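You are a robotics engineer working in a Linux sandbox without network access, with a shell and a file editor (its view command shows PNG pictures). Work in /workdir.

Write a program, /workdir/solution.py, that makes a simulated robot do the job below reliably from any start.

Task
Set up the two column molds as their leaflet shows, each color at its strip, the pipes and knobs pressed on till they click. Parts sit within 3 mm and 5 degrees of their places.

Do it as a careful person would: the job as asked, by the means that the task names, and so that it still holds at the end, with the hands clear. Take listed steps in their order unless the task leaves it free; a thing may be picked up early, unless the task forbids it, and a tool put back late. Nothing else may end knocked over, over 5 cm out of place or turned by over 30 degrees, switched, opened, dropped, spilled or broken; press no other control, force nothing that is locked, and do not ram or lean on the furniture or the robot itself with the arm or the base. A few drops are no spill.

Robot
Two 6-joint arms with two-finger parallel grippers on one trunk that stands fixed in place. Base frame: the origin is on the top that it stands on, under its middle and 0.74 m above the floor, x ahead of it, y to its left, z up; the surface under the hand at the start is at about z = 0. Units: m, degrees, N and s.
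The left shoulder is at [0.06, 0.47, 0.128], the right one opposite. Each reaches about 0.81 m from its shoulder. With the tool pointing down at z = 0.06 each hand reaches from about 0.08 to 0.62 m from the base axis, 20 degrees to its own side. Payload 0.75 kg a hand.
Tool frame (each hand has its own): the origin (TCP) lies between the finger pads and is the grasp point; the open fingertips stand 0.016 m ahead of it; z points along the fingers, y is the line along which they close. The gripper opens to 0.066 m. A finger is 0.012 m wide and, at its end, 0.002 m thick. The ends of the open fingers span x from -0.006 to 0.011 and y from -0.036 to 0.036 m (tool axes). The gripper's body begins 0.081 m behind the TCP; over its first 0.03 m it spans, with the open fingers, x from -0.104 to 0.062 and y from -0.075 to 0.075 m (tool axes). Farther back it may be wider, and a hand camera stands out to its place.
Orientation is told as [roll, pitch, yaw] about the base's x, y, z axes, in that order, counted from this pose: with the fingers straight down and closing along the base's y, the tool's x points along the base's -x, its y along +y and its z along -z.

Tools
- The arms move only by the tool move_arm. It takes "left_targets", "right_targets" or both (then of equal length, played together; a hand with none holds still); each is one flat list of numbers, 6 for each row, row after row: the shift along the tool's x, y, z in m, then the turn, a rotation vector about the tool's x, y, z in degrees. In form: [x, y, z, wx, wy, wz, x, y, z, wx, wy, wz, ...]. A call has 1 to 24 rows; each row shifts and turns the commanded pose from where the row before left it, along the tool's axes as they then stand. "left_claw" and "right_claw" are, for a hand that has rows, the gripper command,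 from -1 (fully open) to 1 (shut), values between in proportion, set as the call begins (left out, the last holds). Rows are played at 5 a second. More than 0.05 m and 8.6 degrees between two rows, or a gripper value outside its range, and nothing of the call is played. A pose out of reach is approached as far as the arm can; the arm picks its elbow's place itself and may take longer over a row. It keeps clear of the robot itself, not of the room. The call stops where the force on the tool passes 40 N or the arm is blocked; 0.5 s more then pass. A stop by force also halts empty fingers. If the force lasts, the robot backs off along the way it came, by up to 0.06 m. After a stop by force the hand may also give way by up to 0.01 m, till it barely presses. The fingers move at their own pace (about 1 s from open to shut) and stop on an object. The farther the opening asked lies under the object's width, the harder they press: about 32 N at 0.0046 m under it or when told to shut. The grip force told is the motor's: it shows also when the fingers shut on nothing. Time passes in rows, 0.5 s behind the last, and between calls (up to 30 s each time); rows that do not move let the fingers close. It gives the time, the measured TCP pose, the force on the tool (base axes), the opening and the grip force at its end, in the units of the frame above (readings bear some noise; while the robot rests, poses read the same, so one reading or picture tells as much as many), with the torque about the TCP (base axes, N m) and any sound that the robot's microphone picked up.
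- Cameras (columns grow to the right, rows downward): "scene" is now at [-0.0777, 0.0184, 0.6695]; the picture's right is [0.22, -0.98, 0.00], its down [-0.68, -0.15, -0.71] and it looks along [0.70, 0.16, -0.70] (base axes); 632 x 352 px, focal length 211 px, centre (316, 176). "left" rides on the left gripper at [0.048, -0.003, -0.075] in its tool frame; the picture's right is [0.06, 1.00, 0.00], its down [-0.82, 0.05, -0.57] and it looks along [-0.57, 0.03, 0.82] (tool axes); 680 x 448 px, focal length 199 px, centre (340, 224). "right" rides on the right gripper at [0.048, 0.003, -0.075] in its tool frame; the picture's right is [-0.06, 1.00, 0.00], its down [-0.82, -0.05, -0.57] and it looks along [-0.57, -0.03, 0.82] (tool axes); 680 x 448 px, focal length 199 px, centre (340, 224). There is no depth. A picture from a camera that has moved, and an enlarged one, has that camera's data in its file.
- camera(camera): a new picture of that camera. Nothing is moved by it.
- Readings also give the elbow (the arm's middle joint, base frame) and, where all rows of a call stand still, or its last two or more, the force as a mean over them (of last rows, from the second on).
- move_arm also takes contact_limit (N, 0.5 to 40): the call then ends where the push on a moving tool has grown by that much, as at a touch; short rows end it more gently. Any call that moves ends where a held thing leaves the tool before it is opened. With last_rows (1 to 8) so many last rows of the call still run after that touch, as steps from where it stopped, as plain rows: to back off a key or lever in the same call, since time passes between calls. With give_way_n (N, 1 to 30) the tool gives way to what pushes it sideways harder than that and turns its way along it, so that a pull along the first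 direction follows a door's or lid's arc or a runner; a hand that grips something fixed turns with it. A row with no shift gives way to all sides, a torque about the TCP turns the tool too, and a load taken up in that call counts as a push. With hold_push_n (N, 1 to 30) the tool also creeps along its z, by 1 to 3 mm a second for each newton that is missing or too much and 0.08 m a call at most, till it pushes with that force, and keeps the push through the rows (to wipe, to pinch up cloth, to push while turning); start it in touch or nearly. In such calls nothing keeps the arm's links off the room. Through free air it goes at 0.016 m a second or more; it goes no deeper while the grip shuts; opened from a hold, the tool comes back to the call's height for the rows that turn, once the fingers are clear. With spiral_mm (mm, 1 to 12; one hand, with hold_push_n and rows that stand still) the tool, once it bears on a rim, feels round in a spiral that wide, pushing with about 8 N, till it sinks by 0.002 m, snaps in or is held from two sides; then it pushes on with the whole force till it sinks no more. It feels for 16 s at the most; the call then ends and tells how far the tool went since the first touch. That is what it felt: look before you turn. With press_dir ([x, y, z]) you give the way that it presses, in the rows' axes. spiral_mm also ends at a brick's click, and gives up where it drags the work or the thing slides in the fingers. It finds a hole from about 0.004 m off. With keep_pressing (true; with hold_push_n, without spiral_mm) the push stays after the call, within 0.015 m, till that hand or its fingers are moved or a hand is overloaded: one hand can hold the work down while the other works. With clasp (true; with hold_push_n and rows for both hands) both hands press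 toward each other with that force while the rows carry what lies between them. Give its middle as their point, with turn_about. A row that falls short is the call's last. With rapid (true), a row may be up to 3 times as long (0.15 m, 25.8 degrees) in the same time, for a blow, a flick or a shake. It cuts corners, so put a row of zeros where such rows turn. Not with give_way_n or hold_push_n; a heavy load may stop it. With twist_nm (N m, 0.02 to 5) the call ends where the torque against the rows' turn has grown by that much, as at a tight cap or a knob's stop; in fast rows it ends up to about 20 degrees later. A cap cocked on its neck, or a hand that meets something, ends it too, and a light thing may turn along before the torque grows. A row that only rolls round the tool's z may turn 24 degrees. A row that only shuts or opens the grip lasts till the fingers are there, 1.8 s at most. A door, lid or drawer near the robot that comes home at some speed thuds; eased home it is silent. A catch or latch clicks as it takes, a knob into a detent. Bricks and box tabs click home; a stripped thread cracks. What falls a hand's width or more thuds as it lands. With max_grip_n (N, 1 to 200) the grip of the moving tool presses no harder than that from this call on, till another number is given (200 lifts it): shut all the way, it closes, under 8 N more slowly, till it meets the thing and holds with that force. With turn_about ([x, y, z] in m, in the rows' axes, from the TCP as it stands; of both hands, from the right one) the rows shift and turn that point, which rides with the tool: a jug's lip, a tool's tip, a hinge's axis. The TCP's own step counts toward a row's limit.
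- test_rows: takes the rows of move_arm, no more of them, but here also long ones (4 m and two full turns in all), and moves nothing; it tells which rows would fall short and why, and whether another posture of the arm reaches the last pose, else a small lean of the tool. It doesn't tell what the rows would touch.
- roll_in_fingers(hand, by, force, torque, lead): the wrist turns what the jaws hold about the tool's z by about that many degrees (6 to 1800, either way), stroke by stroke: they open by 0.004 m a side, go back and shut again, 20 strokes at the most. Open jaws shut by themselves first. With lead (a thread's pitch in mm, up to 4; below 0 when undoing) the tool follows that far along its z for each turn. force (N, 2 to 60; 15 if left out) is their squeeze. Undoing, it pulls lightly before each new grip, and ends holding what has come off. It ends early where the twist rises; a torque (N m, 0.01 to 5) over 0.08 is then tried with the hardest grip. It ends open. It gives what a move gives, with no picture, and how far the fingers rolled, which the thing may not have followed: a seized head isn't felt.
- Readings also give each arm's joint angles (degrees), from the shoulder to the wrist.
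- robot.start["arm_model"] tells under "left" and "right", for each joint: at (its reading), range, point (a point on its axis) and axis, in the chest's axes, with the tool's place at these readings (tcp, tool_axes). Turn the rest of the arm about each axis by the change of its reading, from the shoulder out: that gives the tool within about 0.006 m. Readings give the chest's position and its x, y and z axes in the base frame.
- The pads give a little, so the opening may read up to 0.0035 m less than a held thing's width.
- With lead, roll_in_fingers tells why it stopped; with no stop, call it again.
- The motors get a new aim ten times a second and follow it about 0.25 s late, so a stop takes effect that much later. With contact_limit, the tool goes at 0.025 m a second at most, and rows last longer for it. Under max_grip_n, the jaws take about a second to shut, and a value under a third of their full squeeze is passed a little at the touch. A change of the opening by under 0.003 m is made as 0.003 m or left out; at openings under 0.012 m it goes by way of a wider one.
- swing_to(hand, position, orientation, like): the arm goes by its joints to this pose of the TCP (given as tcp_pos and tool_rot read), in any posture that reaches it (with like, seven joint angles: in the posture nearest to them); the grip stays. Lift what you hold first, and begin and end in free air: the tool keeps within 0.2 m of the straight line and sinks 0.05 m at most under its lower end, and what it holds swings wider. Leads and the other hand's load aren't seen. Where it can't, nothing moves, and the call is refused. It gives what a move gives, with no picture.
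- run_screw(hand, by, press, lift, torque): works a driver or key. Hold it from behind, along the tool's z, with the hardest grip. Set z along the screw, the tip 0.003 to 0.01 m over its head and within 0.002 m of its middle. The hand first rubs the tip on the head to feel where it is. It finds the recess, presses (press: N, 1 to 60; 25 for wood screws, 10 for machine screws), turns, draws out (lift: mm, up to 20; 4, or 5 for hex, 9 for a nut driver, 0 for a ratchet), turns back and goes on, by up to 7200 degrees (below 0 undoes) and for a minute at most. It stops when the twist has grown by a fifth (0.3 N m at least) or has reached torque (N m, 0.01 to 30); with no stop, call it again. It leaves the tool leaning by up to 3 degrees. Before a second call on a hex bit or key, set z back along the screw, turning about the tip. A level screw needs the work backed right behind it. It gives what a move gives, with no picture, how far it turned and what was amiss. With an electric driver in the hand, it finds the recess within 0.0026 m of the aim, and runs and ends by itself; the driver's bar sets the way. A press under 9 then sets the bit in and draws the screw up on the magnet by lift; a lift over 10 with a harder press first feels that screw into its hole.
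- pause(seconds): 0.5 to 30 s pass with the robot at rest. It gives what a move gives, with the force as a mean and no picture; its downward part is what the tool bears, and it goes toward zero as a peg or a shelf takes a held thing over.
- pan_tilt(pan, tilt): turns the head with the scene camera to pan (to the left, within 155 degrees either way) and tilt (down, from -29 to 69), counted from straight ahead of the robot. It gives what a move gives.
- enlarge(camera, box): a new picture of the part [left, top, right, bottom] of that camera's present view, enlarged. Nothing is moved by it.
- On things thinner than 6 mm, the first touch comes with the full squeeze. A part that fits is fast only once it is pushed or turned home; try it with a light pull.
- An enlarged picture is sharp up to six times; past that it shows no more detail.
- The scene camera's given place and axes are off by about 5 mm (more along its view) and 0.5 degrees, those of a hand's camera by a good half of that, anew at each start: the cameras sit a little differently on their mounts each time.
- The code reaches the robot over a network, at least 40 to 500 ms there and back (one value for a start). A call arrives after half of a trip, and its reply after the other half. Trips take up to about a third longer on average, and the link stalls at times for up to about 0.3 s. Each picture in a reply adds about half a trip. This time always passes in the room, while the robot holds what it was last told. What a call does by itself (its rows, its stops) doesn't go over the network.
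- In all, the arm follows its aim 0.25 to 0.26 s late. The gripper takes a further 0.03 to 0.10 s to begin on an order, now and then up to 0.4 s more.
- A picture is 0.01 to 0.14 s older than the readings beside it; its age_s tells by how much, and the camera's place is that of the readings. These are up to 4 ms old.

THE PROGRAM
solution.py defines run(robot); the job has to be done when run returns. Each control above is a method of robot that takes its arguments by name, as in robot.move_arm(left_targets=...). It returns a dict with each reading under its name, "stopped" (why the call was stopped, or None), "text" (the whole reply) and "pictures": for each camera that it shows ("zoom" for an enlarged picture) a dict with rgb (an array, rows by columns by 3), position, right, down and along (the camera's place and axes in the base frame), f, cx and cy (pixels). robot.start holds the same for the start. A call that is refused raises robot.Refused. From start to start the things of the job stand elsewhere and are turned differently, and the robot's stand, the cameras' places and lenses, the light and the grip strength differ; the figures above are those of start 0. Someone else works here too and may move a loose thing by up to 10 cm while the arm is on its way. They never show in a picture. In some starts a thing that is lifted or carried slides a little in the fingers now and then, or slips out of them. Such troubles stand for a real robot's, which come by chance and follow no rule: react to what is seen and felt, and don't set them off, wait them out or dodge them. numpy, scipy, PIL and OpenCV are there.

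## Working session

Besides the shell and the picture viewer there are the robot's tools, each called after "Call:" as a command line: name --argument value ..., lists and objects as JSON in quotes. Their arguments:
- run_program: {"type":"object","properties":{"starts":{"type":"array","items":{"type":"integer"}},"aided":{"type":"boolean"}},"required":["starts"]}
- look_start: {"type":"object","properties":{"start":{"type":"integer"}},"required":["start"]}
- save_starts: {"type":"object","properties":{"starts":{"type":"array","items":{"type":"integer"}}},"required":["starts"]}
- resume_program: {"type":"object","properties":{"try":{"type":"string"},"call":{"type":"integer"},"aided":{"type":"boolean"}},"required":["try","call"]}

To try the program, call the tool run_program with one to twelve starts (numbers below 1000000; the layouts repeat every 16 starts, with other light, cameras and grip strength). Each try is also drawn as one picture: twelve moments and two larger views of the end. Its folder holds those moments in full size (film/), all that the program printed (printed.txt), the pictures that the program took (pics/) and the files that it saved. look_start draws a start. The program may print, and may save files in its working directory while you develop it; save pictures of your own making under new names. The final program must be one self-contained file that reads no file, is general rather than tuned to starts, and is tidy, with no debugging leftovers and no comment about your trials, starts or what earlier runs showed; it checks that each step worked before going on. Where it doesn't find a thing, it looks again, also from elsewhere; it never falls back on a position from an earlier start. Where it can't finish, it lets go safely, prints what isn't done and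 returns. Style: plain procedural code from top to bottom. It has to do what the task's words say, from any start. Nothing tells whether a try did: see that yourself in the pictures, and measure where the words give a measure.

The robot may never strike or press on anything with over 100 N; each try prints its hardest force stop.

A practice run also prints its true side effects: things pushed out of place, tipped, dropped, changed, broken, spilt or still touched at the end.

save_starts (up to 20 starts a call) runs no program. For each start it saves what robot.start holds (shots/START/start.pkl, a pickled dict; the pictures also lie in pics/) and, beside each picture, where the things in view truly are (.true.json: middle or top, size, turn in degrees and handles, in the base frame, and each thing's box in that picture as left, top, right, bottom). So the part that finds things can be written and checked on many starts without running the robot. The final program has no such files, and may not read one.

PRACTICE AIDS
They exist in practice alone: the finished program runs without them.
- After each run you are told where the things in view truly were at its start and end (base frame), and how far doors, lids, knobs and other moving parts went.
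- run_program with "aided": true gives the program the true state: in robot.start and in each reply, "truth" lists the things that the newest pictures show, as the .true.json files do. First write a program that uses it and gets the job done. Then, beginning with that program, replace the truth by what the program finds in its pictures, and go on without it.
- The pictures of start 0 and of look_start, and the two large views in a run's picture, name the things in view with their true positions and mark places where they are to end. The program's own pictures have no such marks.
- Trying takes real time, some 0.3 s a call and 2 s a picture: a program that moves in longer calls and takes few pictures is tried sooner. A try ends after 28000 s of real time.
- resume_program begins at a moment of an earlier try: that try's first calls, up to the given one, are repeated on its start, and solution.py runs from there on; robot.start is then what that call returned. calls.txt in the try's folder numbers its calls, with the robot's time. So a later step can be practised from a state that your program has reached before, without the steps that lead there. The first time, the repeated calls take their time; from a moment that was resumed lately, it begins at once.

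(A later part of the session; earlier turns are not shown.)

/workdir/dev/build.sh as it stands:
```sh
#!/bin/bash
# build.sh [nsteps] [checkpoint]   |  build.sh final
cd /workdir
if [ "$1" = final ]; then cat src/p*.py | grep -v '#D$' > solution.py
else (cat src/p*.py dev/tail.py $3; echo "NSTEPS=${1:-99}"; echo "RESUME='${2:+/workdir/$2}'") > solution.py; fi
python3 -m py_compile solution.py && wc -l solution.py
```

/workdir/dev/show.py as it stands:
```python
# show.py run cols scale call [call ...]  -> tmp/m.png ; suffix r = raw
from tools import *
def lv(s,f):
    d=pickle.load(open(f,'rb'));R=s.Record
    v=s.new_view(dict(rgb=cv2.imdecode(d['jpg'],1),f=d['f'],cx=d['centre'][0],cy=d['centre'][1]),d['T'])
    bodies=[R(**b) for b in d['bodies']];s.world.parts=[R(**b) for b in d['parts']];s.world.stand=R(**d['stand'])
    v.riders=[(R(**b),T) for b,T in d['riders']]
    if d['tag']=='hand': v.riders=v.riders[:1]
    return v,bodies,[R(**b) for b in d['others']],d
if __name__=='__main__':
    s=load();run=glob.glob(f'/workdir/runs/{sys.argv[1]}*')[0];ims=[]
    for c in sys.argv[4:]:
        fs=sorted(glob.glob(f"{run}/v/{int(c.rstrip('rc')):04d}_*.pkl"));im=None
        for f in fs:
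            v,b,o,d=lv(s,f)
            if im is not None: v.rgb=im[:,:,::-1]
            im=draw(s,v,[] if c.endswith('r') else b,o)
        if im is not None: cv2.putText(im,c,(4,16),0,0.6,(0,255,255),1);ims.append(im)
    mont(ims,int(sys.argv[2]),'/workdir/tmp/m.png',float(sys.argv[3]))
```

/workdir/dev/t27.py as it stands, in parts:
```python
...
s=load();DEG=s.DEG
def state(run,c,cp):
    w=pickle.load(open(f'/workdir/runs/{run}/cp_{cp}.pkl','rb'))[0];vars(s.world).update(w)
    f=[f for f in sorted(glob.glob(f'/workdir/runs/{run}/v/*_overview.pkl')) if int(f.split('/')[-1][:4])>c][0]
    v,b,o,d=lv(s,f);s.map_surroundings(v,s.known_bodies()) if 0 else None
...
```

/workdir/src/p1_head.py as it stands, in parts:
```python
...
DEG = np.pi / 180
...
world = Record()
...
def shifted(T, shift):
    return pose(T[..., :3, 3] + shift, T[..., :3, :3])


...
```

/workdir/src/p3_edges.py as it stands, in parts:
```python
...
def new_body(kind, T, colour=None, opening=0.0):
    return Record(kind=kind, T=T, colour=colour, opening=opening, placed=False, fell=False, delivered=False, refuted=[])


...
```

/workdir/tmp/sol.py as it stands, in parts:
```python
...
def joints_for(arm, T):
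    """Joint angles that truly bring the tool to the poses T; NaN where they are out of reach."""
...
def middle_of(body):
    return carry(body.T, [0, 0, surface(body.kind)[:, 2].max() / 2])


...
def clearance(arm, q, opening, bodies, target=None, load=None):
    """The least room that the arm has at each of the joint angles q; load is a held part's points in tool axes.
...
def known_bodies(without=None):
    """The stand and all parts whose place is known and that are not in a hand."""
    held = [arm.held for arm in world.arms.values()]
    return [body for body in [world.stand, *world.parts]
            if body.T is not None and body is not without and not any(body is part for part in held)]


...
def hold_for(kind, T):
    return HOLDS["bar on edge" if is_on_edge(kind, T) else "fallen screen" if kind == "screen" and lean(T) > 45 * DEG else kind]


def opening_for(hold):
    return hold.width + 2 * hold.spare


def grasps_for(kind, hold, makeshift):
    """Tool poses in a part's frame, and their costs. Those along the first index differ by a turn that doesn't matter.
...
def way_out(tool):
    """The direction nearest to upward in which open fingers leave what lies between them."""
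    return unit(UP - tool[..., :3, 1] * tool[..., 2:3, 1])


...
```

```bash
cd /workdir && cat src/p6*.py
```

```text
# ---------------------------------------------------------------- looking with the head


def take_view(camera, T, points=None, spare=0.01):
    """A picture from a camera at the pose T, enlarged to the points and spare room around them."""
    if points is None:
        return new_view(world.robot.camera(camera=camera)["pictures"][camera], T)
    whole = world.cameras[camera]
    whole.T = T
    pixels, distance = np.clip(project(whole, points), 0, whole.size), length(points - T[:3, 3]).min()
    low, high = pixels.min(0), pixels.max(0)
    share = max(((high - low + 2 * spare * whole.f / distance) / whole.size).max(), 0.00035 * whole.f / distance, 1 / 6)
    size = whole.size * min(share, 1)
    corner = np.clip((low + high - size) / 2, 0, whole.size - size)
    box = [int(round(x)) for x in (*corner, *(corner + size))]
    return new_view(world.robot.enlarge(camera=camera, box=box)["pictures"]["zoom"], T)


def points_of(*bodies):
    return np.vstack([carry(body.T, surface(body.kind)) for body in bodies])


def turn_head(pan, tilt):
    world.robot.pan_tilt(pan=pan, tilt=tilt)
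    world.head_as_read = camera_pose(world.robot.camera(camera="scene")["pictures"]["scene"])


def head_view(points=None, spare=0.01):
    return take_view("scene", world.head_as_read @ world.head_error, points, spare)


def search(body, overview, look=head_view):
    """Finds a body: tries where it was, where it was to go and the places that have its colour. Tells whether it was found.

    A body that is not found keeps its last pose, since it may be hidden there.
    """
    known, best = known_bodies(body), Record(evidence=0, merit=0, T=body.T)
    least = 0.4 if body.T is None else 0.5
    expected = [T for T in (body.T, nominal_pose(body.kind, body.seat) if body.delivered else None) if T is not None]
    untried = expected + guesses(overview, body.kind, body.colour, known)[:9]
    while untried and best.merit < 0.6:
        place = middle_of(new_body(body.kind, untried[0]))
        near = [length(middle_of(new_body(body.kind, T)) - place) < 0.02 for T in untried]
        rivals, untried = list(compress(untried, near)), list(compress(untried, np.logical_not(near)))
        view = look(points_of(*(new_body(body.kind, T) for T in rivals)), 0.02)
        for T in rivals:
            body.T, swing = T, 180 * DEG if body.kind == "screen" else 12 * DEG
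            merit = fit_on_table(view, body, known, 0.012, swing, 0.004 if body is world.stand else 0.0005)
            merit -= 0.15 * sum(is_like(body.T, wrong) for wrong in body.refuted)
            usual = body.kind == "pipe" or body.fell or lean(body.T) < 10 * DEG
            evidence = (merit - least) * body.shown / view.f * (1 if usual else 0.4)
            note("search", body.kind, body.colour, middle_of(body), lean(body.T) / DEG, merit, body.support, evidence * 1000)  #D
            possible = any(is_like(body.T, T) for T in expected) or distance_to(points_of(body), known).min() > -0.004
            if evidence > best.evidence and possible:
                best = Record(evidence=evidence, merit=merit * (1 if lean(body.T) < 10 * DEG or body.kind == "pipe" else 0.7), T=body.T)
                keep("search", view, [body], known)  #D
    body.T = best.T
    if best.evidence:
        body.colouring = colour_score(overview, body.kind, body.colour, body.T) * (look is head_view)
    return best.evidence > 0


def refute(part):
    """Forgets a part's pose, and has later searches doubt it."""
    part.T, part.refuted = None, part.refuted + [part.T]


def is_like(T, other):
    return length(T[:3, 3] - other[:3, 3]) < 0.01 and T[:3, 2] @ other[:3, 2] > 0.95


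def find_stand(overview):
    """Finds the stand, takes it as the measure of the head camera's error, and reads the colours of its strips."""
    stand = world.stand
    if not search(stand, overview):
        return False
    view = head_view(points_of(stand), 0.02)
    freedom = loose(view, 0.5 * DEG, 0.005)
    view.T, stand.T = level(stand.T) @ inverse(stand.T) @ view.T, level(stand.T)
    fit([view], [stand], [freedom, loose(stand, [1e-5, 1e-5, 0.1], [0.02, 0.02, 1e-5])])
    world.head_error = inverse(world.head_as_read) @ view.T
    strips = carry(stand.T, colour_marks("stand", None)[1][1]).reshape(2, -1, 3)
    side = np.argmax(sample(view, colour_maps(view)["pink"] - colour_maps(view)["blue"], strips).mean(1)) * 2 - 1
    world.seats = {"pink": side * SEAT_OFFSET, "blue": -side * SEAT_OFFSET}
    note("stand", stand.T[:3, 3], stand.support, twist_between(pose(), world.head_error), world.seats)  #D
    return True


def follow_stand(overview):
    """Checks that the stand is where it was; if not, finds it and shifts what is built on it. Tells whether it was seen."""
    stand, before = world.stand, world.stand.T
    built = [(part, inverse(before) @ part.T) for part in world.parts if part.placed]
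    view = head_view(points_of(stand), 0.02)
    fit([view], [stand], [loose(stand, [1e-5, 1e-5, 0.02], [0.003, 0.003, 1e-5])], known_bodies(stand))
    note("follow", twist_between(before, stand.T), stand.support)  #D
    seen = stand.support > 0.7
    if not seen:
        stand.T = before
        for part, _ in built:
            part.T = None
        seen = search(stand, overview)
    shift = length(points_of(stand) - carry(before, surface("stand"))).max()
    stand.T = level(stand.T) if shift > 0.002 else before
    for part, T in built:
        part.T = stand.T @ T
    if shift > 0.005:
        for arm in world.arms.values():
            arm.sightings = []
    return seen


def level(T):
    """The nearest pose flat on the table."""
    return pose(T[:3, 3] * [1, 1, 0], spin(2, np.arctan2(T[1, 0], T[0, 0])))


def sits_in_place(part):
    miss = part.T[:3, 3] - nominal_pose(part.kind, part.seat)[:3, 3]
    return part.support > 0.65 and part.shown > 15 and length(miss) < 0.003 and lean(part.T) < 4 * DEG


def look_in_place(part):
    """Takes a part that left the fingers over its place as placed if the head sees it sit there."""
    before, part.T, part.placed = part.T, nominal_pose(part.kind, part.seat), True
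    view = head_view(points_of(part))
    fit([view], [part], [loose(part, 0.005, [0.001, 0.001, 0.0003])], known_bodies(part))
    note("in place?", part.kind, part.support, part.shown, (part.T - nominal_pose(part.kind, part.seat))[:3, 3] * 1000)  #D
    keep("place", view, [part], known_bodies(part))  #D
    if not sits_in_place(part):
        part.T, part.placed = before, False


def loose_parts():
    return [part for part in world.parts if not part.placed and not any(arm.held is part for arm in world.arms.values())]


def survey(needed=()):
    """With the arms aside, brings the places of the stand and the loose parts up to date.

    Looks again with the head turned otherwise, and then with the hands, until one of the needed parts is found.
    """
    for arm in world.arms.values():
        park(arm)
    area, stand_seen = box_corners([0.03, -0.3, 0], [0.66, 0.58, 0]), False
    for direction in HEAD_DIRECTIONS:
        if direction != world.head_direction:
            world.head_direction = direction
            turn_head(*direction)
        whole, overview = head_view(), head_view(area)
        if world.stand.T is None:
            map_surroundings(whole, [])
            if not find_stand(overview):
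                continue
            whole.T = overview.T = world.head_as_read @ world.head_error
        elif not follow_stand(overview):
            continue
        stand_seen = True
        for part in loose_parts():
            if part.delivered and not SEATS[part.kind].clicks:
                look_in_place(part)
        for part in loose_parts():
            if part.T is not None and colour_score(overview, part.kind, part.colour, part.T) < part.colouring - 0.15:
                note("lost", part.kind, part.colour, colour_score(overview, part.kind, part.colour, part.T), part.colouring)  #D
                search(part, overview)
        for part in loose_parts():
            if part.T is None:
                search(part, overview)
        map_surroundings(whole, known_bodies())
        keep("overview", overview, known_bodies())  #D
        if not needed or any(part.T is not None for part in needed):
            return
    if not stand_seen:
        raise Trouble("the stand can't be seen")
    search_by_hand(needed)


def is_parked(arm):
    return np.abs(arm.q - PARKED).max() < 5 * DEG


def park(arm):
    if not is_parked(arm):
        travel(arm, PARKED)


# ---------------------------------------------------------------- looking with a hand


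def hand_view(arm, points=None, spare=0.01):
    view = take_view(arm.side, tool_pose(arm) @ arm.lens, points, spare)
    view.riders = [(new_body("fingers", None, opening=arm.opening), inverse(arm.lens))]
    if arm.held is not None:
        view.riders.append((arm.held, inverse(arm.lens) @ arm.in_hand))
    return view


def measure_lens(arm, picture):
    """Finds the hand camera's true place from the outline of the fingers in its picture."""
    fingers = new_body("fingers", pose(UP), opening=arm.opening)
    view = new_view(picture, fingers.T @ arm.lens)
    light = np.exp(view.tones[..., :1] - np.percentile(view.tones[..., 0], 80))
    view.tones = (np.clip(light, 0.33, 0.6) * [4, 0, 0]).astype(np.float32)
    freedom = loose(view, 0.1 * DEG, 0.004)
    view.T = shifted(view.T, -view.T[:3, :2] @ best_shift(view, [fingers], 20)[0] * 0.1 / view.f)
    fit([view], [fingers], [freedom])
    note("lens", arm.side, twist_between(freedom.start, view.T) * 1000, fingers.support)  #D
    if fingers.support > 0.6:
        arm.lens, arm.lens_doubt = inverse(fingers.T) @ view.T, 0.0007
    arm.lens_guess = arm.lens


def calibrate(arm):
    """Fits the joints' offsets, the arm's mounting and its camera's place to the sightings of the stand.

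    A sighting that is at odds with the others is dropped.
    """
    q, seen, weights = (np.array(column) for column in zip(*arm.sightings))
    spread = np.r_[np.full(6, 2.5 * DEG), np.full(3, 0.3 * DEG), 0.01, 0.01, 0.004, np.full(3, 0.3 * DEG), np.full(3, arm.lens_doubt)]

    def model(x):
        x = x * spread
        return x[:6], nudged(pose(arm.shoulder), x[6:12]) @ pose(-arm.shoulder), nudged(arm.lens_guess, x[12:])

    def misses(x):
        offsets, mounting, lens = model(x)
        T = mounting @ chain(arm, q + offsets)[0] @ lens
        turns = Rotation.from_matrix(seen[:, :3, :3] @ np.swapaxes(T[:, :3, :3], 1, 2)).as_rotvec()
        scaled = (weights @ np.c_[turns, seen[:, :3, 3] - T[:, :3, 3]][..., None]).ravel()
        return np.r_[scaled / (1 + (scaled / 3) ** 2) ** 0.25, x]

    result = least_squares(misses, np.zeros(18), method="lm")
    discord = length(result.fun[:-18].reshape(-1, 6))
    if len(q) > 3 and discord.max() > 4:
        note("dropped", discord)  #D
        arm.sightings.pop(discord.argmax())
        return calibrate(arm)
    arm.offsets, arm.mounting, arm.lens = model(result.x)
    arm.correction = arm.mounting
    note("calibrated", arm.side, len(q), result.x[:9] * spread[:9] / DEG, result.x[9:12] * spread[9:12] * 1000, result.x[12:15] * spread[12:15] / DEG, result.x[15:] * spread[15:] * 1000, np.sqrt(np.mean(result.fun**2)))  #D


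def sight_stand(arm, view, turn=0.4 * DEG, shift=0.002, parts=()):
    """Finds a hand camera's true pose from the stand, and on the way refits the given (part, turn, shift).

    Tells whether the stand was made out.
    """
    stand, start = world.stand, view.T
    bodies = [stand] + [part for part, _, _ in parts]
    others = [body for body in known_bodies() if not any(body is own for own in bodies)]
    free = [loose(view, turn, shift)] + [loose(*entry) for entry in parts]
    turn_view_onto(view, bodies, turn, shift, others)
    information = fit([view], bodies, free, others, sigmas=(6, 4, 2.5, 1.5, 1, 1) if turn > DEG else (3, 2, 1.5, 1, 1))
    note("sight", twist_between(start, view.T)[:3] / DEG, twist_between(start, view.T)[3:] * 1000, [(b.kind, b.shown, b.support) for b in bodies])  #D
    keep("sight", view, bodies, others)  #D
    if stand.support < 0.5 or sum(body.shown * body.support for body in bodies) < 30 or stand.shown < 15:
        for entry in free:
            entry.thing.T = entry.start
        return False
    information[:6, :6] -= 0.99 * free[0].weight
    doubt = np.linalg.inv(information)[:6, :6] + np.diag(np.r_[np.full(3, 0.15 * DEG), np.full(3, 0.0007)] ** 2)
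    view.sighting = (arm.q, view.T, np.linalg.cholesky(np.linalg.inv(doubt)).T)
    arm.correction = view.T @ inverse(tool_pose(arm) @ arm.lens) @ arm.correction
    return True


def lookouts(arm, points, near, far, room):
    """Many joint angles from which the hand's camera sees the points past the fingers, from near to far away."""
    q = world.random.uniform(JOINT_LOW + 5 * DEG, JOINT_HIGH - 5 * DEG, (150000, 6))
    T = arm.mounting @ chain(arm, q + arm.offsets)[0] @ arm.lens
    seen = (points - T[:, None, :3, 3]) @ T[:, :3, :3]
    across, down = np.moveaxis(seen[..., :2] / np.maximum(seen[..., 2:], 1e-3), 2, 0)
    sight = points.mean(0) - T[:, :3, 3]
    good = np.all((np.abs(across) < 1.1) & (down > -0.95) & (down < -0.15), 1) & (unit(sight)[:, 2] < -0.65)
    q = q[good & (length(sight) > near) & (length(sight) < far) & (np.abs(q[:, 3]) < 70 * DEG)][:400]
    return q[clearance(arm, q, arm.opening, known_bodies(), load=load_of(arm)) > room] if len(q) else q


def learn_arm(arm):
    """Calibrates an arm by looking at the stand from several sides, unless that has been done."""
    if len(arm.sightings) >= 6:
        return
    corners = carry(world.stand.T, box_corners([-0.04, -0.09, STAND_HEIGHT], [0.04, 0.09, STAND_HEIGHT])[::2])
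    choices, visited = lookouts(arm, corners, 0.17, 0.33, 0.05), []
    cups = [(part, 1e-4, [0.0004, 0.0004, 0.0001]) for part in world.parts if part.placed and part.kind == "cup"]
    while len(arm.sightings) < 6:
        if len(visited) == 12 or not len(choices):
            arm.sightings = []
            raise Trouble("the hand's camera can't make out the stand")
        if visited:
            q = choices[length((choices[:, None] - visited) * [3, 1.5, 1.5, 1, 1, 0.6]).min(1).argmax()]
        else:
            q = choices[length((choices - np.median(choices, 0)) * [1, 1, 1, 2, 1, 1]).argmin()]
        visited.append(q)
        travel(arm, q)
        rough = len(arm.sightings) >= 3 or sight_stand(arm, hand_view(arm), 4 * DEG, 0.01, cups)
        view = hand_view(arm, corners, 0.02)
        if rough and sight_stand(arm, view, 0.95 * DEG, 0.005, cups) and world.stand.support > 0.8:
            arm.sightings.append(view.sighting)
            calibrate(arm)


def search_by_hand(needed):
    """Looks for one of the needed parts with the hands' cameras, over one patch of the table after the other."""
    for ahead, aside in product((0.11, -0.14), (0, 0.24, -0.24)):
        patch = world.stand.T[:3, 3] + [ahead, aside, 0]
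        arm = world.arms["left" if patch[1] > 0 else "right"]
        learn_arm(arm)
        choices = lookouts(arm, patch[None], 0.22, 0.35, 0.04)
        if len(choices):
            travel(arm, choices[np.argmax(unit(tool_pose(arm, choices)[:, :3, 3] - patch)[:, 2])])
            overview = hand_view(arm)
            found = any(search(part, overview, partial(hand_view, arm)) for part in needed)
            park(arm)
            if found:
                return
    raise Trouble("it can't be found")
```

```bash
cd /workdir && cat src/p7*.py src/p8*.py
```

```text
# ---------------------------------------------------------------- fine motion


def glide(arm, goal, pace=0.012, touching=False, **options):
    """Moves the tool along a straight line to the pose goal; with a contact limit, as far as that lets it."""
    start = tool_pose(arm)
    way = twist_between(start, goal)
    count = int(length(way[3:]) / pace) + 1
    q = joints_for(arm, np.array([nudged(start, way * (i + 1) / count) for i in range(count)]))
    if np.isnan(q).any():
        raise Trouble("a pose is out of reach")
    arrived = drive(arm, [aim_for(arm, now, last) for now, last in zip(q, [arm.q, *q])], pace + 0.004, touching, **options)
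    note("  glide", twist_between(tool_pose(arm), goal)[:3] / DEG, twist_between(tool_pose(arm), goal)[3:] * 1000)  #D
    if not arrived and not options:
        raise Trouble("the hand met something")


def steer(arm, offset, goal, gap, tolerance, turn_tolerance=3 * DEG):
    """Brings the frame that rides at offset on the tool to gap above goal.

    It is lined up so that lowering the shoulder alone, which disturbs the other joints least, lands it on goal.
    Returns the sideways miss of that landing.
    """
    weights = 1 / np.array([1.2 * DEG, 1.2 * DEG, turn_tolerance / 2, 0.0002, 0.0002, 0.0002])
    reluctance = np.diag(1 / (np.array([3, 100, 0.6, 0.8, 1, 2]) * DEG))
    for attempt in range(12):
        T = tool_pose(arm) @ offset
        J, error = jacobian(arm, arm.q, T[:3, 3]), twist_between(T, goal)
        left = error - J[:, 1] * error[5] / J[5, 1]
        miss, height = length(left[3:5]), -error[5]
        note("  steer", left[:3] / DEG, left[3:5] * 1000, height * 1000)  #D
        level = length(left[:2]) < 1.3 * DEG * (1 + attempt / 5) and abs(left[2]) < turn_tolerance
        if (miss < tolerance * (1 + attempt / 5) and level and abs(height - gap) < 0.0025) or attempt == 11:
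            return miss
        step = np.linalg.lstsq(np.vstack([J * weights[:, None], reluctance]), np.r_[error * weights, np.zeros(6)], rcond=None)[0]
        step[1] += gap / J[5, 1]
        step[1] *= abs(step[1] * J[5, 1]) > 0.002
        step *= np.abs(step) > 0.04 * DEG
        drive(arm, [np.where(step, aim_for(arm, arm.q + 0.85 * step), arm.aim)], pace=0.006)


def lower_shoulder(arm, offset, height):
    """Lowers the frame at offset towards this height by the shoulder alone. Returns where it got to."""
    T = tool_pose(arm) @ offset
    q = arm.q + np.eye(6)[1] * (height - T[2, 3]) / jacobian(arm, arm.q, T[:3, 3])[5, 1]
    drive(arm, [np.where(np.arange(6) == 1, aim_for(arm, q), arm.aim)], pace=0.003, touching=True)
    return (tool_pose(arm) @ offset)[2, 3]


def press(arm, offset, goal, force):
    """Pushes the frame at offset straight down with about this force, in line with goal. Returns its height."""
    T = tool_pose(arm) @ offset
    q = joints_for(arm, shifted(goal, UP * (T[2, 3] - goal[2, 3])) @ inverse(offset))
    q = arm.q if np.isnan(q).any() else q
    torque, (sag, play) = -force * jacobian(arm, arm.q, T[:3, 3])[5], lag_at(arm, q)
    drive(arm, [q + sag + torque / STIFFNESS + play * np.clip(torque, -1, 1)], pace=0.004, touching=True)
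    note("  press", force, twist_between(goal, tool_pose(arm) @ offset)[:3] / DEG, twist_between(goal, tool_pose(arm) @ offset)[3:] * 1000, arm.force, world.clicked)  #D
    return (tool_pose(arm) @ offset)[2, 3]


def back_off(arm):
    """Draws the fingers away from what is between them, or lifts what they hold clear, as far as the arm reaches."""
    tool, distance = tool_pose(arm), HOVER
    if arm.held is not None:
        while distance < 0.14 and distance_to(carry(tool, load_of(arm)) + distance * UP, known_bodies()).min() < 0.008:
            distance += 0.02
    for share in (1, 0.85, 0.7, 0.4):
        goal = shifted(tool, share * distance * way_out(tool))
        if not np.isnan(joints_for(arm, goal)).any():
            return glide(arm, goal, 0.008)


# ---------------------------------------------------------------- picking up


def look_at_loose(arm, part, reach):
    """Refits a loose part in the hand's picture. Tells whether it was there.

    From the head, a fallen part may have been mistaken for its flipped self, so that is tried as well.
    """
    before, others, fits = part.T, known_bodies(part), []
    view = hand_view(arm, points_of(part), reach + 0.01)
    doubtful = part.fell and part.kind in ("cup", "bar", "knob") and reach > 0.01
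    for part.T in [before, flipped(part.kind, before)] if doubtful else [before]:
        fit_on_table(view, part, others, reach, 3 * DEG, give=0.002)
        note("look", part.kind, twist_between(before, part.T)[:3] / DEG, twist_between(before, part.T)[3:] * 1000, part.support, part.shown)  #D
        keep("look" + "f" * int(part.T[:3, 2] @ before[:3, 2] < 0), view, [part], others)  #D
        if part.shown >= 20 and part.support > HOLDS[part.kind].support - 0.05 * min(len(part.refuted), 2):
            fits.append(((part.support - 0.6) * part.shown, part.T))
    part.T = max(fits, key=lambda entry: entry[0])[1] if fits else before
    if part.T[:3, 2] @ before[:3, 2] < 0:
        part.colouring = 0
        raise Trouble("it lies the other way round")
    return bool(fits)


def confirm(arm, part, reach):
    if not look_at_loose(arm, part, reach):
        refute(part)
        raise Trouble("it was not where it had been seen")


def look_in_hand(arm, view=None):
    """Measures how the held part sits between the fingers, where it may have slid or swung."""
    part, tool, before = arm.held, tool_pose(arm), arm.in_hand
    part.T = tool @ before
    view = view or hand_view(arm, points_of(part), 0.015)
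    pinch = pose([PINCH_X, 0, arm.hold.depth])
    swings, x, z = (grid.ravel() for grid in np.meshgrid(np.arange(-12, 12.1, 1.5) * DEG, *[np.linspace(-0.009, 0.009, 19)] * 2))
    poses = tool @ pinch @ pose(np.c_[x, 0 * x, z], spin(1, swings)) @ inverse(pinch) @ before
    fits, others = [], known_bodies()
    for bonus, part.T in ((0.05, part.T), (0, poses[edge_scores(view, part, poses, others).argmax()])):
        fit([view], [part], [loose(part, np.array([1, 3, 2]) * DEG, 0.002, tool[:3, :3])], others, sigmas=(2.5, 1.5, 1, 1))
        fits.append((part.support + bonus, part.T))
    part.support, part.T = max([*fits, (0.55, tool @ before)], key=lambda entry: entry[0])
    arm.in_hand = inverse(tool) @ part.T
    note("in hand", part.kind, twist_between(before, arm.in_hand)[:3] / DEG, twist_between(before, arm.in_hand)[3:] * 1000, [f[0] for f in fits], part.shown, arm.opening)  #D
    keep("hand", view, [part])  #D


def pick_up(part, plan):
    """Takes a part by the planned grasp, guided by the hand's camera, and lifts it."""
    arm, hold = plan.arm, plan.hold

    def grasp(gap):
        return shifted(part.T @ plan.grasp, gap * way_out(part.T @ plan.grasp))

    part.T = plan.start
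    set_grip(arm, opening_for(hold))
    travel(arm, joints_for(arm, grasp(HOVER)))
    confirm(arm, part, 0.014)
    glide(arm, grasp(0.028))
    confirm(arm, part, 0.005)
    steer(arm, pose(), grasp(0.022), 0.002, 0.0015, 1.5 * DEG)
    glide(arm, grasp(0.005), 0.006)
    look_at_loose(arm, part, 0.004)
    steer(arm, pose(), grasp(0), 0, 0.0012, 1.5 * DEG)
    arm.hold, arm.in_hand = hold, inverse(tool_pose(arm)) @ part.T
    set_grip(arm, 0, hold.force)
    note("gripped", arm.opening, twist_between(inverse(plan.grasp), arm.in_hand)[:3] / DEG, twist_between(inverse(plan.grasp), arm.in_hand)[3:] * 1000)  #D
    if not holds(arm):
        set_grip(arm, opening_for(hold))
        part.colouring = np.inf
        raise Trouble("the fingers missed it")
    arm.in_hand[1, 3] -= carry(arm.in_hand @ plan.grasp, [PINCH_X, 0, hold.depth])[1]
    arm.held, arm.tries, arm.taken_at = part, 0, tool_pose(arm)
    part.origin, part.delivered, part.refuted = part.T, False, []
    back_off(arm)
    look_in_hand(arm)


# ---------------------------------------------------------------- setting down


def stage(arm, goal, lift, slant=0.0):
    """Carries the held part to lift above goal, turned as suits the arm. Returns that turn, in the part's frame.

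    A slant about the pinch lets one edge dip into a hole first, which then guides the rest like a funnel.
    That edge should face the shoulder, towards which the hand drifts as it sinks.
    """
    part, hold = arm.held, arm.hold
    pinch = pose(R=spin(2, np.arctan2(-arm.in_hand[1, 0], arm.in_hand[1, 1])))
    slants = [pinch @ pose(R=spin(1, angle)) @ inverse(pinch) for angle in {slant, -slant}]
    turns = np.concatenate([turns_about_axis(part.kind) @ T for T in slants])
    tools = goal @ turns @ inverse(arm.in_hand)
    costs = pose_costs(arm, shifted(tools, 0.004 * UP), hold, new_body(part.kind, goal), lift - 0.004)
    costs += 20 * (goal @ turns)[:, :2, 2] @ unit(goal[:2, 3] - arm.shoulder[:2]) * bool(slant)
    if not np.isfinite(costs.min()):
        raise Trouble("it can't be set down as it is held")
    travel(arm, joints_for(arm, shifted(tools[costs.argmin()], lift * UP)))
    return turns[costs.argmin()]


def release(arm):
    """Takes the strain off and opens the fingers."""
    part, hold = arm.held, arm.hold
    drive(arm, [aim_for(arm, arm.q)], pace=0.004, touching=True)
    part.T, part.colouring, arm.held = tool_pose(arm) @ arm.in_hand, np.inf, None
    set_grip(arm, opening_for(hold), hold.force)


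def set_down(arm, goal):
    """Sets the held part on the table."""
    part = arm.held
    goal = goal @ stage(arm, goal, HOVER)
    look_in_hand(arm)
    glide(arm, shifted(goal, 0.008 * UP) @ inverse(arm.in_hand))
    steer(arm, arm.in_hand, goal, 0.005, 0.004)
    lower_shoulder(arm, arm.in_hand, goal[2, 3] - 0.004)
    release(arm)
    part.T, part.fell = goal, part.fell and lean(goal) > 60 * DEG
    back_off(arm)


def put_back(arm):
    """Returns the hand to where it took its part, lowers that till it rests, and opens the fingers."""
    travel(arm, joints_for(arm, shifted(arm.taken_at, HOVER * way_out(arm.taken_at))))
    look_in_hand(arm)
    resting = arm.held.origin @ inverse(arm.in_hand)
    let_go(arm, arm.taken_at if np.isnan(joints_for(arm, resting)).any() else resting)


def let_go(arm, goal):
    glide(arm, shifted(goal, 0.02 * UP))
    glide(arm, shifted(goal, -0.003 * UP), 0.004, touching=True, contact_limit=15)
    release(arm)
    back_off(arm)


def part_for(kind, colour):
    """The part of this kind that is placed at the strip of this colour."""
    return next(part for part in world.parts if part.placed and part.kind == kind and part.seat == colour)


def nominal_pose(kind, colour):
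    return world.stand.T @ pose([0, world.seats.get(colour, 0), SEATS[kind].height])


def entry_pose(kind, colour):
    """The pose in which a part is about to enter its place, from where the parts below it truly are."""
    T = nominal_pose(kind, colour)
    if kind == "cup":
        return shifted(T, RECESS_DEPTH * UP)
    if kind == "bar":
        tips = [carry(part_for("screen", seat).T, ROD_LENGTH * UP) for seat in sorted(world.seats, key=world.seats.get)]
        along = tips[1] - tips[0]
        return pose(np.mean(tips, 0) - LUG_HEIGHT * UP, spin(2, np.arctan2(-along[0], along[1])))
    below = part_for(SEATS[kind].onto, colour)
    return pose(carry(below.T, surface(below.kind)[:, 2].max() * UP), T[:3, :3])


def staging_height(kind, colour):
    return entry_pose(kind, colour)[2, 3] - SEATS[kind].height + SEATS[kind].staging


def locate_rod(screen, view):
    """Finds where a screen's rod stands in its pipe, if the view shows its tip from above."""
    nominal, others, eye = nominal_pose("screen", screen.seat), known_bodies(screen), view.T[:3, 3]
    tip = carry(screen.T, ring(ROD_RADIUS, ROD_LENGTH, 1)[:, :3])
    if min(unit(tip[0] - eye) @ np.c_[-UP, view.T[:3, 2]]) < 0.8:
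        return
    if hidden(tip, eye, blockers(view, others)).any() or not in_frame(view, project(view, tip)).all():
        return
    shifts = level_grid(0.003, 0.00027)
    screen.T = shifted(nominal, shifts[(edge_scores(view, screen, shifted(nominal, shifts), others) - length(shifts) / 0.002).argmax()])
    fit([view], [screen], [loose(screen, 1e-5, [0.0005, 0.0005, 1e-5])], others, sigmas=(1.5, 1, 1))
    note("rod", screen.seat, (screen.T[:3, 3] - nominal[:3, 3]) * 1000, screen.shown, screen.support)  #D
    keep("rod", view, [screen], others)  #D


def look_at_work(arm, newcomer=None):
    """Measures the hand camera's pose, the placed parts and the held part in one picture."""
    built = [part for part in world.parts if part.placed]
    for part in built:
        if part.kind in ("cup", "pipe"):
            part.T = nominal_pose(part.kind, part.seat)
    if arm.held is not None:
        arm.held.T = tool_pose(arm) @ arm.in_hand
    view = hand_view(arm, points_of(world.stand, *built, *filter(None, [arm.held])))
    slack = [(part, 4 if part is newcomer else 1) for part in built if part.kind != "screen"]
    if not sight_stand(arm, view, parts=[(part, [1e-3, 1e-3, 0.004 * k], [0.0004 * k, 0.0004 * k, 0.0001]) for part, k in slack]):
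        raise Trouble("the stand was not where it had been seen")
    if arm.held is not None:
        look_in_hand(arm, view)
        view.riders[1] = (arm.held, inverse(arm.lens) @ arm.in_hand)
    for part in built:
        if part.kind == "screen":
            locate_rod(part, view)


def enter(arm, colour, turn):
    """Lines the held part up over its place and lowers it until it has entered. Returns its pose at the entry.

    If it keeps landing on the rim, it is aimed farther and farther round the measured place.
    """
    kind = arm.held.kind
    gap = 0.005 + CUP_RADIUS * lean(turn)
    for attempt in range(10):
        look_at_work(arm)
        glide(arm, shifted(entry_pose(kind, colour) @ turn, (gap + 0.004) * UP) @ inverse(arm.in_hand), 0.006)
        look_at_work(arm)
        entry = shifted(entry_pose(kind, colour) @ turn, spin(2, 2.4 * attempt) @ [0.0006 * max(attempt - 1, 0) ** 0.5, 0, 0])
        steer(arm, arm.in_hand, entry, gap + 0.001, 0.0006, (0.4 if kind == "bar" else 5) * DEG)
        if any(lower_shoulder(arm, arm.in_hand, entry[2, 3] - stroke) < entry[2, 3] - 0.003 for stroke in (0.005, 0.008)):
            look_in_hand(arm)
            note("entry", kind, attempt, twist_between(entry, arm.held.T)[:3] / DEG, twist_between(entry, arm.held.T)[3:] * 1000, arm.force)  #D
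            if arm.held.T[2, 3] < entry[2, 3] - 0.002 and lean(arm.held.T) < lean(entry) + 3 * DEG:
                return entry
        note("no entry", kind, attempt, twist_between(entry, tool_pose(arm) @ arm.in_hand)[3:] * 1000, arm.force)  #D
        glide(arm, shifted(entry, SEATS[kind].staging * UP) @ inverse(arm.in_hand), 0.006)
    raise Trouble("it doesn't go in")


def press_home(arm, final):
    """Presses the held part down, harder and harder, till it clicks."""
    for attempt in range(3):
        for force in PRESS_FORCES:
            if world.clicked:
                return
            if press(arm, arm.in_hand, final, force) < final[2, 3] - 0.005:
                break
        if world.clicked:
            return
        drive(arm, [aim_for(arm, arm.q)], pace=0.004, touching=True)
        look_at_work(arm)
    raise Trouble("it doesn't click")


def install(arm, colour):
    """Puts the held part into its place, lets go and checks that it sits there."""
    part, seat = arm.held, SEATS[arm.held.kind]
    home = nominal_pose(part.kind, colour)
    arm.tries, world.clicked = arm.tries + 1, False
    turn = stage(arm, home, staging_height(part.kind, colour), seat.slant)
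    part.delivered, part.seat = True, colour
    world.turn = turn; checkpoint("in", part.kind + str(colour))  #D
    entry = enter(arm, colour, turn)
    final = shifted(entry, UP * (home[2, 3] - entry[2, 3]))
    if entry[2, 3] - final[2, 3] > 0.015:
        glide(arm, shifted(final, 0.005 * UP) @ inverse(arm.in_hand), 0.004, touching=True)
    if part.kind == "screen":
        final = home @ turn
        steer(arm, arm.in_hand, final, 0.004, 0.0006)
    for stroke in (0.001, 0.004):
        if lower_shoulder(arm, arm.in_hand, final[2, 3] - stroke) < final[2, 3] + 0.0015:
            break
    note("lowered", twist_between(final, tool_pose(arm) @ arm.in_hand)[3:] * 1000, arm.force)  #D
    if seat.clicks:
        press_home(arm, final)
    release(arm)
    let_go_at = part.T
    part.T, part.placed, part.support = final if part.kind in ("bar", "knob") else home, True, 0.0
    back_off(arm)
    look_at_work(arm, part)
    note("placed", part.kind, colour, twist_between(home, part.T)[3:] * 1000, lean(part.T) / DEG, part.support)  #D
    if not seat.clicks and not sits_in_place(part):
        part.T, part.placed = let_go_at, False
        raise Trouble("it doesn't sit in its place")


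# ---------------------------------------------------------------- the job


def begin(robot):
    """Sets up what is known and lifts both hands aside."""
    vars(world).clear()
    vars(world).update(robot=robot, clicked=False, random=np.random.default_rng(0), part=None, setbacks=0, seats={},
                       head_error=pose(), head_direction=None, stand=new_body("stand", None))
    world.cameras = {name: new_view(picture, None) for name, picture in robot.start["pictures"].items()}
    world.arms = {side: new_arm(side, robot.start) for side in ("right", "left")}
    world.parts = [new_body(kind, None, colour) for kind, colour in PARTS]
    for arm in world.arms.values():
        measure_lens(arm, robot.start["pictures"][arm.side])
        drive(arm, [arm.aim - np.eye(6)[1] * 12 * DEG, aim_for(arm, PARKED)])


def is_done(kind, colour):
    return any(part.placed and part.kind == kind and part.seat == colour for part in world.parts)


def advance(kind, colour):
    """Brings a part to its place, or else to where it can be taken there from."""
    choices = [part for part in world.parts if part.kind == kind and not part.placed and part.colour in (colour, "grey", "tan")]
    survey(choices)
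    if is_done(kind, colour):
        return
    for arm in world.arms.values():
        if arm.held is not None:
            return install(arm, colour) if arm.tries == 1 else put_back(arm)
    goal, lift = nominal_pose(kind, colour), staging_height(kind, colour)
    for world.part in sorted((part for part in choices if part.T is not None), key=lambda part: length(part.T[:3, 3] - goal[:3, 3])):
        plan = plan_move(ways_to_take(kind, world.part.T), goal, lift)
        if plan.cost == np.inf:
            plan = plan_relay(world.part, goal, lift)
        if plan.cost < np.inf:
            break
    else:
        refute(world.part)
        raise Trouble("it can't be reached")
    note("plan", kind, colour, plan.arm.side, np.arctan2(plan.grasp[2, 0], -plan.grasp[2, 2]) / DEG, plan.cost, plan.goal is goal)  #D
    learn_arm(plan.arm)
    pick_up(world.part, plan)
    return install(plan.arm, colour) if plan.goal is goal else set_down(plan.arm, plan.goal)


def succeeds(action, *arguments):
    """Runs an action and tells whether it went without trouble."""
    try:
        action(*arguments)
    except (Trouble, world.robot.Refused) as trouble:
        print(f"Trouble: {trouble}")
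        note("TROUBLE", trouble)  #D
        return False
    return True


def run(robot):
    begin(robot)
    for kind, colour in STEPS:
        checkpoint(kind, colour)  #D
        world.setbacks = 0
        for _ in range(ATTEMPTS):
            if not is_done(kind, colour) and not succeeds(advance, kind, colour):
                world.setbacks += 1
                for arm in world.arms.values():
                    if not is_parked(arm):
                        succeeds(back_off, arm)
        if not is_done(kind, colour):
            break
    for arm in world.arms.values():
        if arm.held is not None and not succeeds(put_back, arm) and arm.held is not None:
            tool = tool_pose(arm)
            succeeds(let_go, arm, shifted(tool, -carry(tool, load_of(arm))[:, 2].min() * UP))
        succeeds(park, arm)
    missing = [" ".join(filter(None, (colour, kind))) for kind, colour in STEPS if not is_done(kind, colour)]
    print("Not done: " + ", ".join(missing) if missing else "Both molds are set up.")
```

```bash
cd /workdir && cat dev/t27.py dev/tail.py dev/fault.py dev/sum.sh dev/ed.py; ls runs | tail -30; df -h . | tail -1
```

```text
from show import *
import time
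s=load();DEG=s.DEG
def state(run,c,cp):
    w=pickle.load(open(f'/workdir/runs/{run}/cp_{cp}.pkl','rb'))[0];vars(s.world).update(w)
    f=[f for f in sorted(glob.glob(f'/workdir/runs/{run}/v/*_overview.pkl')) if int(f.split('/')[-1][:4])>c][0]
    v,b,o,d=lv(s,f);s.map_surroundings(v,s.known_bodies()) if 0 else None
def chain(part,kind,colour,verbose=True):
    s.world.part=part;goal,lift=s.nominal_pose(kind,colour),s.staging_height(kind,colour);out=[];t0=time.time()
    for i in range(4):
        p=s.plan_move(s.ways_to_take(kind,part.T),goal,lift)
        if p.cost==np.inf: p=s.plan_relay(part,goal,lift)
        if p.cost==np.inf: out.append('FAIL%d'%len(s.ways_to_take(kind,part.T,True)));break
        out.append('%s tilt%.0f h%.0f c%.1f->%s'%(p.arm.side[0],np.arccos(-p.grasp[2,2])/DEG,s.carry(p.grasp,[s.PINCH_X,0,p.hold.depth])[2]*1000,p.cost,'GOAL' if p.goal is goal else '%.0f'%(s.lean(p.goal)/DEG)))
        if p.goal is goal: break
        part.T=s.level(p.goal) if kind=='bar' and s.lean(p.goal)<45*DEG else p.goal
    return ' | '.join(out)+'  %.0fs'%(time.time()-t0)
if __name__=='__main__':
  for r,c,kind,col in((16,220,'screen','blue'),(19,524,'screen','pink'),(24,261,'screen','pink'),(25,283,'screen','pink'),(28,211,'screen','blue'),(30,313,'screen','blue'),(29,440,'knob','pink')):
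    state(f'029_start{r}',c,f'{kind}_{col}');x=[p for p in s.world.parts if p.kind==kind and p.colour==col][0]
    print(r,s.middle_of(x),round(s.lean(x.T)/DEG),chain(x,kind,col),flush=True)


# ======== development only
import pickle as _pk, os as _os, time as _time, traceback as _tb, copy as _copy
_D = Record(n=0, calls=0, t0=_time.time(), clock=0, log=open('log.txt', 'a') if __name__ != 'sol' else None)
def _fmt(a):
    if isinstance(a, (float, np.floating)): return '%.2f' % a if abs(a) >= 0.7 or a == 0 else '%.3f' % a
    if isinstance(a, np.ndarray): return '[' + ' '.join(('%.1f' if np.abs(a).max() > 0.9 else '%.2f' if np.abs(a).max() > 0.6 else '%.3f') % x for x in a.ravel()) + ']'
    if isinstance(a, (list, tuple)): return '(' + ' '.join(map(_fmt, a)) + ')'
    return str(a)
def note(*a):
    _D.log.write('%d ' % _D.calls + ' '.join(map(_fmt, a)) + '\n'); _D.log.flush()
def heard(reply):
    _D.clock = reply.get('clock')
    if reply['stopped']: note('STOPPED', reply['stopped'])
    for l in reply['text'].split('\n'):
        if any(w in l.lower() for w in ('click', 'thud', 'sound', 'heard', 'crack')): note('HEARD', l[:200])
def trace(arm, before, aimed, aim, touching, stopped):
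    import json, sys
    with open('drive.jsonl', 'a') as f:
        f.write(json.dumps(dict(call=_D.calls, by=sys._getframe(2).f_code.co_name, side=arm.side, touching=bool(touching), stopped=bool(stopped), opening=arm.opening,
            held=arm.held and arm.held.kind, force=list(arm.force), clock=_D.clock,
            **{k: [round(float(x), 3) for x in v / DEG] for k, v in dict(before=before, aimed=aimed, aim=aim, q=arm.q, sag=arm.sag, play=arm.play).items()})) + '\n')
def keep(tag, v, bodies, others=()):
    _os.makedirs('v', exist_ok=True)
    B = lambda b: {k: x for k, x in vars(b).items() if k != 'views'}
    d = dict(tag=tag, jpg=cv2.imencode('.png', v.rgb)[1], T=v.T, f=v.f, centre=v.centre, riders=[(B(b), T) for b, T in v.riders], bodies=[B(b) for b in bodies],
             others=[B(b) for b in others], parts=[B(b) for b in world.parts], stand=B(world.stand), truth=getattr(_D, 'truth', None),
             arms={k: dict(q=a.q, lens=a.lens, in_hand=getattr(a, 'in_hand', None), tool=tool_pose(a)) for k, a in world.arms.items()})
    _pk.dump(d, open('v/%04d_%s.pkl' % (_D.calls, tag), 'wb'))
class _Robot:
    def __init__(s, r): s.r = r; s.start = r.start; s.Refused = r.Refused
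    def __getattr__(s, k):
        f = getattr(s.r, k)
        def g(*a, **kw):
            _D.calls += 1; r = f(*a, **kw)
            if r.get('truth'): _D.truth = r['truth']
            return r
        return g
def checkpoint(*a):
    note('==== STEP', a, 'clock', _D.clock, 'real', int(_time.time() - _D.t0))
    d = {k: v for k, v in vars(world).items() if k != 'robot'}
    d['cameras'] = {k: Record(f=v.f, centre=v.centre, size=v.size) for k, v in d['cameras'].items()}
    _pk.dump((d, _D.calls, a), open('cp_%s_%s.pkl' % a, 'wb'))
_run = run
def run(robot):
    global begin, STEPS
    robot = _Robot(robot)
    if RESUME:
        d, _D.calls, a = _pk.load(open(RESUME, 'rb'))
        if 'experiment' in globals():
            vars(world).update(d, robot=robot)
            try: experiment(robot)
            except Exception as e: note('EXC', _tb.format_exc()[-900:]); print('EXC', repr(e))
            return
        STEPS = STEPS[STEPS.index(a):]
        def begin(robot): vars(world).update(d, robot=robot)
    STEPS = STEPS[:NSTEPS]
    try: _run(robot)
    except Exception as e:
        note('EXC', _tb.format_exc()[-900:]); print('EXC', repr(e))
    note('END clock', _D.clock, 'real', int(_time.time() - _D.t0))


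# ---- practice only: let parts fall to test the recoveries
import sys as _sys
_drive = drive
_P = dict(cup=0.25, pipe=0.25, screen=0.6, bar=0.5, knob=0.6)
def drive(arm, aims, pace=0.04, touching=False, **options):
    if not hasattr(_D, 'rng'): _D.rng = np.random.default_rng(int(world.robot.start['pictures']['scene']['rgb'].sum()))
    if arm.held is not None and _sys._getframe(1).f_code.co_name == 'travel' and not getattr(arm.held, 'tested', False):
        arm.held.tested = True
        if _D.rng.random() < _P[arm.held.kind]:
            q0 = arm.aim; d = length(twist_between(chain(arm, q0)[0], chain(arm, aims[0])[0])[3:]) + 1e-6
            a = _D.rng.choice([0, 0, 0.03, 0.08]); b = a + 0.07
            note('FAULT', arm.held.kind, a)
            if a: _drive(arm, [q0 + (aims[0] - q0) * min(a / d, 0.5)], pace, True)
            _drive(arm, [q0 + (aims[0] - q0) * min(b / d, 1)], pace, True, **{arm.side + '_claw': -1})
    return _drive(arm, aims, pace, touching, **options)
#!/bin/bash
# sum.sh RUN : one-line-per-event summary
for d in /workdir/runs/$1*; do echo "--- $(basename $d) $(tail -1 $d/log.txt) | $(tail -1 $d/printed.txt | cut -c1-100)"
 awk '/==== STEP/ && !/\(in /{st=$4" "$5} /TROUBLE|EXC|STOPPED|HEARD|FAULT/ && !/heard: snap/{print "   ",st,substr($0,1,170)} /no entry/{n[st]++} / plan .*False/{r=r" "st} END{s="";for(k in n)s=s" "k":"n[k]; if(s!=""||r!="")print "    misses"s" relays"r}' $d/log.txt; done
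import glob
def sub(a,b,n=1):
    fs=[f for f in glob.glob('/workdir/src/p*.py') if a in open(f).read()]
    assert len(fs)==1,(fs,a)
    s=open(fs[0]).read(); assert n!=1 or s.count(a)==1,('many',a); open(fs[0],'w').write(s.replace(a,b))
def func(name,new):
    """replace top-level function"""
    import re
    for f in glob.glob('/workdir/src/p*.py'):
        s=open(f).read();m=re.search(r'^def %s\(.*?(?=^\n\n(?:def |@|# -)|\Z)'%name,s,re.S|re.M)
        if m:
            new=new.strip('\n')+'\n' if new.strip() else ''
            a,b=m.span()
            if not new: a-=2
            open(f,'w').write(s[:a]+new+s[b:]);return
    raise Exception(name)
020_start11
020_start12
020_start13
020_start14
020_start15
020_start5
020_start9
021_start4
022_start4
023_start4
024_start4
025_start4
026_start4
027_start4
028_start11
028_start17
028_start21
028_start22
028_start23
028_start26
028_start31
028_start4
029_start16
029_start18
029_start19
029_start24
029_start25
029_start28
029_start29
029_start30
/dev/vda        252G  8.6G   73G  11% /
```

```bash
cd /workdir/dev && cat > t28.py <<'EOF'
from t27 import *
def why(kind,start):
    hold=s.hold_for(kind,start);grasps,gc=s.grasps_for(kind,hold,True)
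    for arm in s.world.arms.values():
        tools=start@grasps
        stages=np.array([s.joints_for(arm,s.shifted(tools,sh*s.HOVER*s.way_out(tools))) for sh in (0,.4,1)])
        us=~np.isnan(stages).any((0,-1))&(tools[...,2,2]<-0.4)&(np.abs(tools[...,2,1])<.82)
        print(arm.side,'usable',us.sum(),'of',us.size)
        if us.any():
            q=stages[:,us];b=s.known_bodies(s.world.part);t=s.new_body(kind,start)
            room=np.array([s.clearance(arm,st,s.opening_for(hold),b,t) for st in q])
            mg=np.minimum(q-s.JOINT_LOW,s.JOINT_HIGH-q).min(0).min(-1)
            i=np.argsort(-room.min(0))[:5]
            print(room[:,i].round(4),mg[i]/DEG)
            for body in b:
                r=np.array([s.clearance(arm,st[i[:1]],s.opening_for(hold),[body],t) for st in q]).min()
                if r<0.01: print('  ',body.kind,body.colour,s.middle_of(body),r)
            print('  none',np.array([s.clearance(arm,st[i[:1]],s.opening_for(hold),[],t) for st in q]).min())
for r,c,kind,col in((16,220,'screen','blue'),(29,440,'knob','pink')):
    state(f'029_start{r}',c,f'{kind}_{col}');x=[p for p in s.world.parts if p.kind==kind and p.colour==col][0]
    s.world.part=x;print(r,x.T.round(3));why(kind,x.T)
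    print([(p.kind,p.colour,s.middle_of(p).round(3)) for p in s.known_bodies()])
EOF
cd .. && dev/build.sh && cd dev && python3 t28.py
```

```text
1888 solution.py
16 [[-0.059  0.877  0.477  0.289]
 [ 0.107  0.48  -0.871  0.078]
 [-0.993 -0.    -0.122  0.021]
 [ 0.     0.     0.     1.   ]]
right usable 526 of 5760
[[0.005 0.004 0.004 0.004 0.003]
 [0.015 0.016 0.005 0.024 0.031]
 [0.004 0.018 0.012 0.025 0.031]] [ 8.246 29.12  27.279 30.23  30.602]
   stand None [0.374 0.099 0.011] 0.004303137150961894
   screen pink [0.522 0.382 0.071] 0.004303137150961894
   knob pink [0.207 0.163 0.01 ] 0.004303137150961894
   knob blue [0.286 0.032 0.01 ] 0.004303137150961894
   bar tan [0.488 0.125 0.008] 0.004303137150961894
   pipe grey [0.373 0.145 0.068] 0.004303137150961894
   pipe grey [0.374 0.053 0.068] 0.004303137150961894
   cup grey [0.374 0.054 0.024] 0.004303137150961894
   cup grey [0.373 0.145 0.024] 0.004303137150961894
  none 0.004303137150961894
left usable 501 of 5760
[[0.005 0.005 0.005 0.003 0.003]
 [0.015 0.027 0.02  0.026 0.03 ]
 [0.04  0.047 0.052 0.07  0.046]] [13.885 -0.782 10.809 17.744  6.86 ]
   stand None [0.374 0.099 0.011] 0.0053333650613812175
   screen pink [0.522 0.382 0.071] 0.0053333650613812175
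   knob pink [0.207 0.163 0.01 ] 0.0053333650613812175
   knob blue [0.286 0.032 0.01 ] 0.0053333650613812175
   bar tan [0.488 0.125 0.008] 0.0053333650613812175
   pipe grey [0.373 0.145 0.068] 0.0053333650613812175
   pipe grey [0.374 0.053 0.068] 0.0053333650613812175
   cup grey [0.374 0.054 0.024] 0.0053333650613812175
   cup grey [0.373 0.145 0.024] 0.0053333650613812175
  none 0.0053333650613812175
[('stand', None, array([0.374, 0.099, 0.011])), ('screen', 'pink', array([0.522, 0.382, 0.071])), ('screen', 'blue', array([0.323, 0.017, 0.013])), ('knob', 'pink', array([0.207, 0.163, 0.01 ])), ('knob', 'blue', array([0.286, 0.032, 0.01 ])), ('bar', 'tan', array([0.488, 0.125, 0.008])), ('pipe', 'grey', array([0.373, 0.145, 0.068])), ('pipe', 'grey', array([0.374, 0.053, 0.068])), ('cup', 'grey', array([0.374, 0.054, 0.024])), ('cup', 'grey', array([0.373, 0.145, 0.024]))]
29 [[ 0.999  0.034  0.001  0.113]
 [ 0.034 -0.999 -0.     0.16 ]
 [ 0.001  0.    -1.     0.019]
 [ 0.     0.     0.     1.   ]]
right usable 102 of 1152
[[0.002 0.002 0.002 0.002 0.002]
 [0.022 0.055 0.044 0.029 0.012]
 [0.022 0.048 0.044 0.029 0.012]] [ 6.202  3.336 13.015 16.275 -1.252]
   stand None [0.362 0.099 0.011] 0.002349591550074328
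   screen pink [0.361 0.145 0.089] 0.002349591550074328
   screen blue [0.361 0.053 0.089] 0.002349591550074328
   knob blue [0.361 0.053 0.158] 0.002349591550074328
   bar tan [0.362 0.099 0.121] 0.002349591550074328
   pipe grey [0.362 0.053 0.068] 0.002349591550074328
   pipe grey [0.362 0.145 0.068] 0.002349591550074328
   cup grey [0.362 0.144 0.024] 0.002349591550074328
   cup grey [0.361 0.053 0.024] 0.002349591550074328
  none 0.002349591550074328
left usable 319 of 1152
[[0.005 0.005 0.005 0.005 0.005]
 [0.06  0.064 0.064 0.061 0.064]
 [0.06  0.064 0.067 0.061 0.067]] [19.944 20.608 19.993 19.918 20.557]
   stand None [0.362 0.099 0.011] 0.004815731737809872
   screen pink [0.361 0.145 0.089] 0.004815731737809872
   screen blue [0.361 0.053 0.089] 0.004815731737809872
   knob blue [0.361 0.053 0.158] 0.004815731737809872
   bar tan [0.362 0.099 0.121] 0.004815731737809872
   pipe grey [0.362 0.053 0.068] 0.004815731737809872
   pipe grey [0.362 0.145 0.068] 0.004815731737809872
   cup grey [0.362 0.144 0.024] 0.004815731737809872
   cup grey [0.361 0.053 0.024] 0.004815731737809872
  none 0.004815731737809872
[('stand', None, array([0.362, 0.099, 0.011])), ('screen', 'pink', array([0.361, 0.145, 0.089])), ('screen', 'blue', array([0.361, 0.053, 0.089])), ('knob', 'pink', array([0.113, 0.16 , 0.009])), ('knob', 'blue', array([0.361, 0.053, 0.158])), ('bar', 'tan', array([0.362, 0.099, 0.121])), ('pipe', 'grey', array([0.362, 0.053, 0.068])), ('pipe', 'grey', array([0.362, 0.145, 0.068])), ('cup', 'grey', array([0.362, 0.144, 0.024])), ('cup', 'grey', array([0.361, 0.053, 0.024]))]
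```

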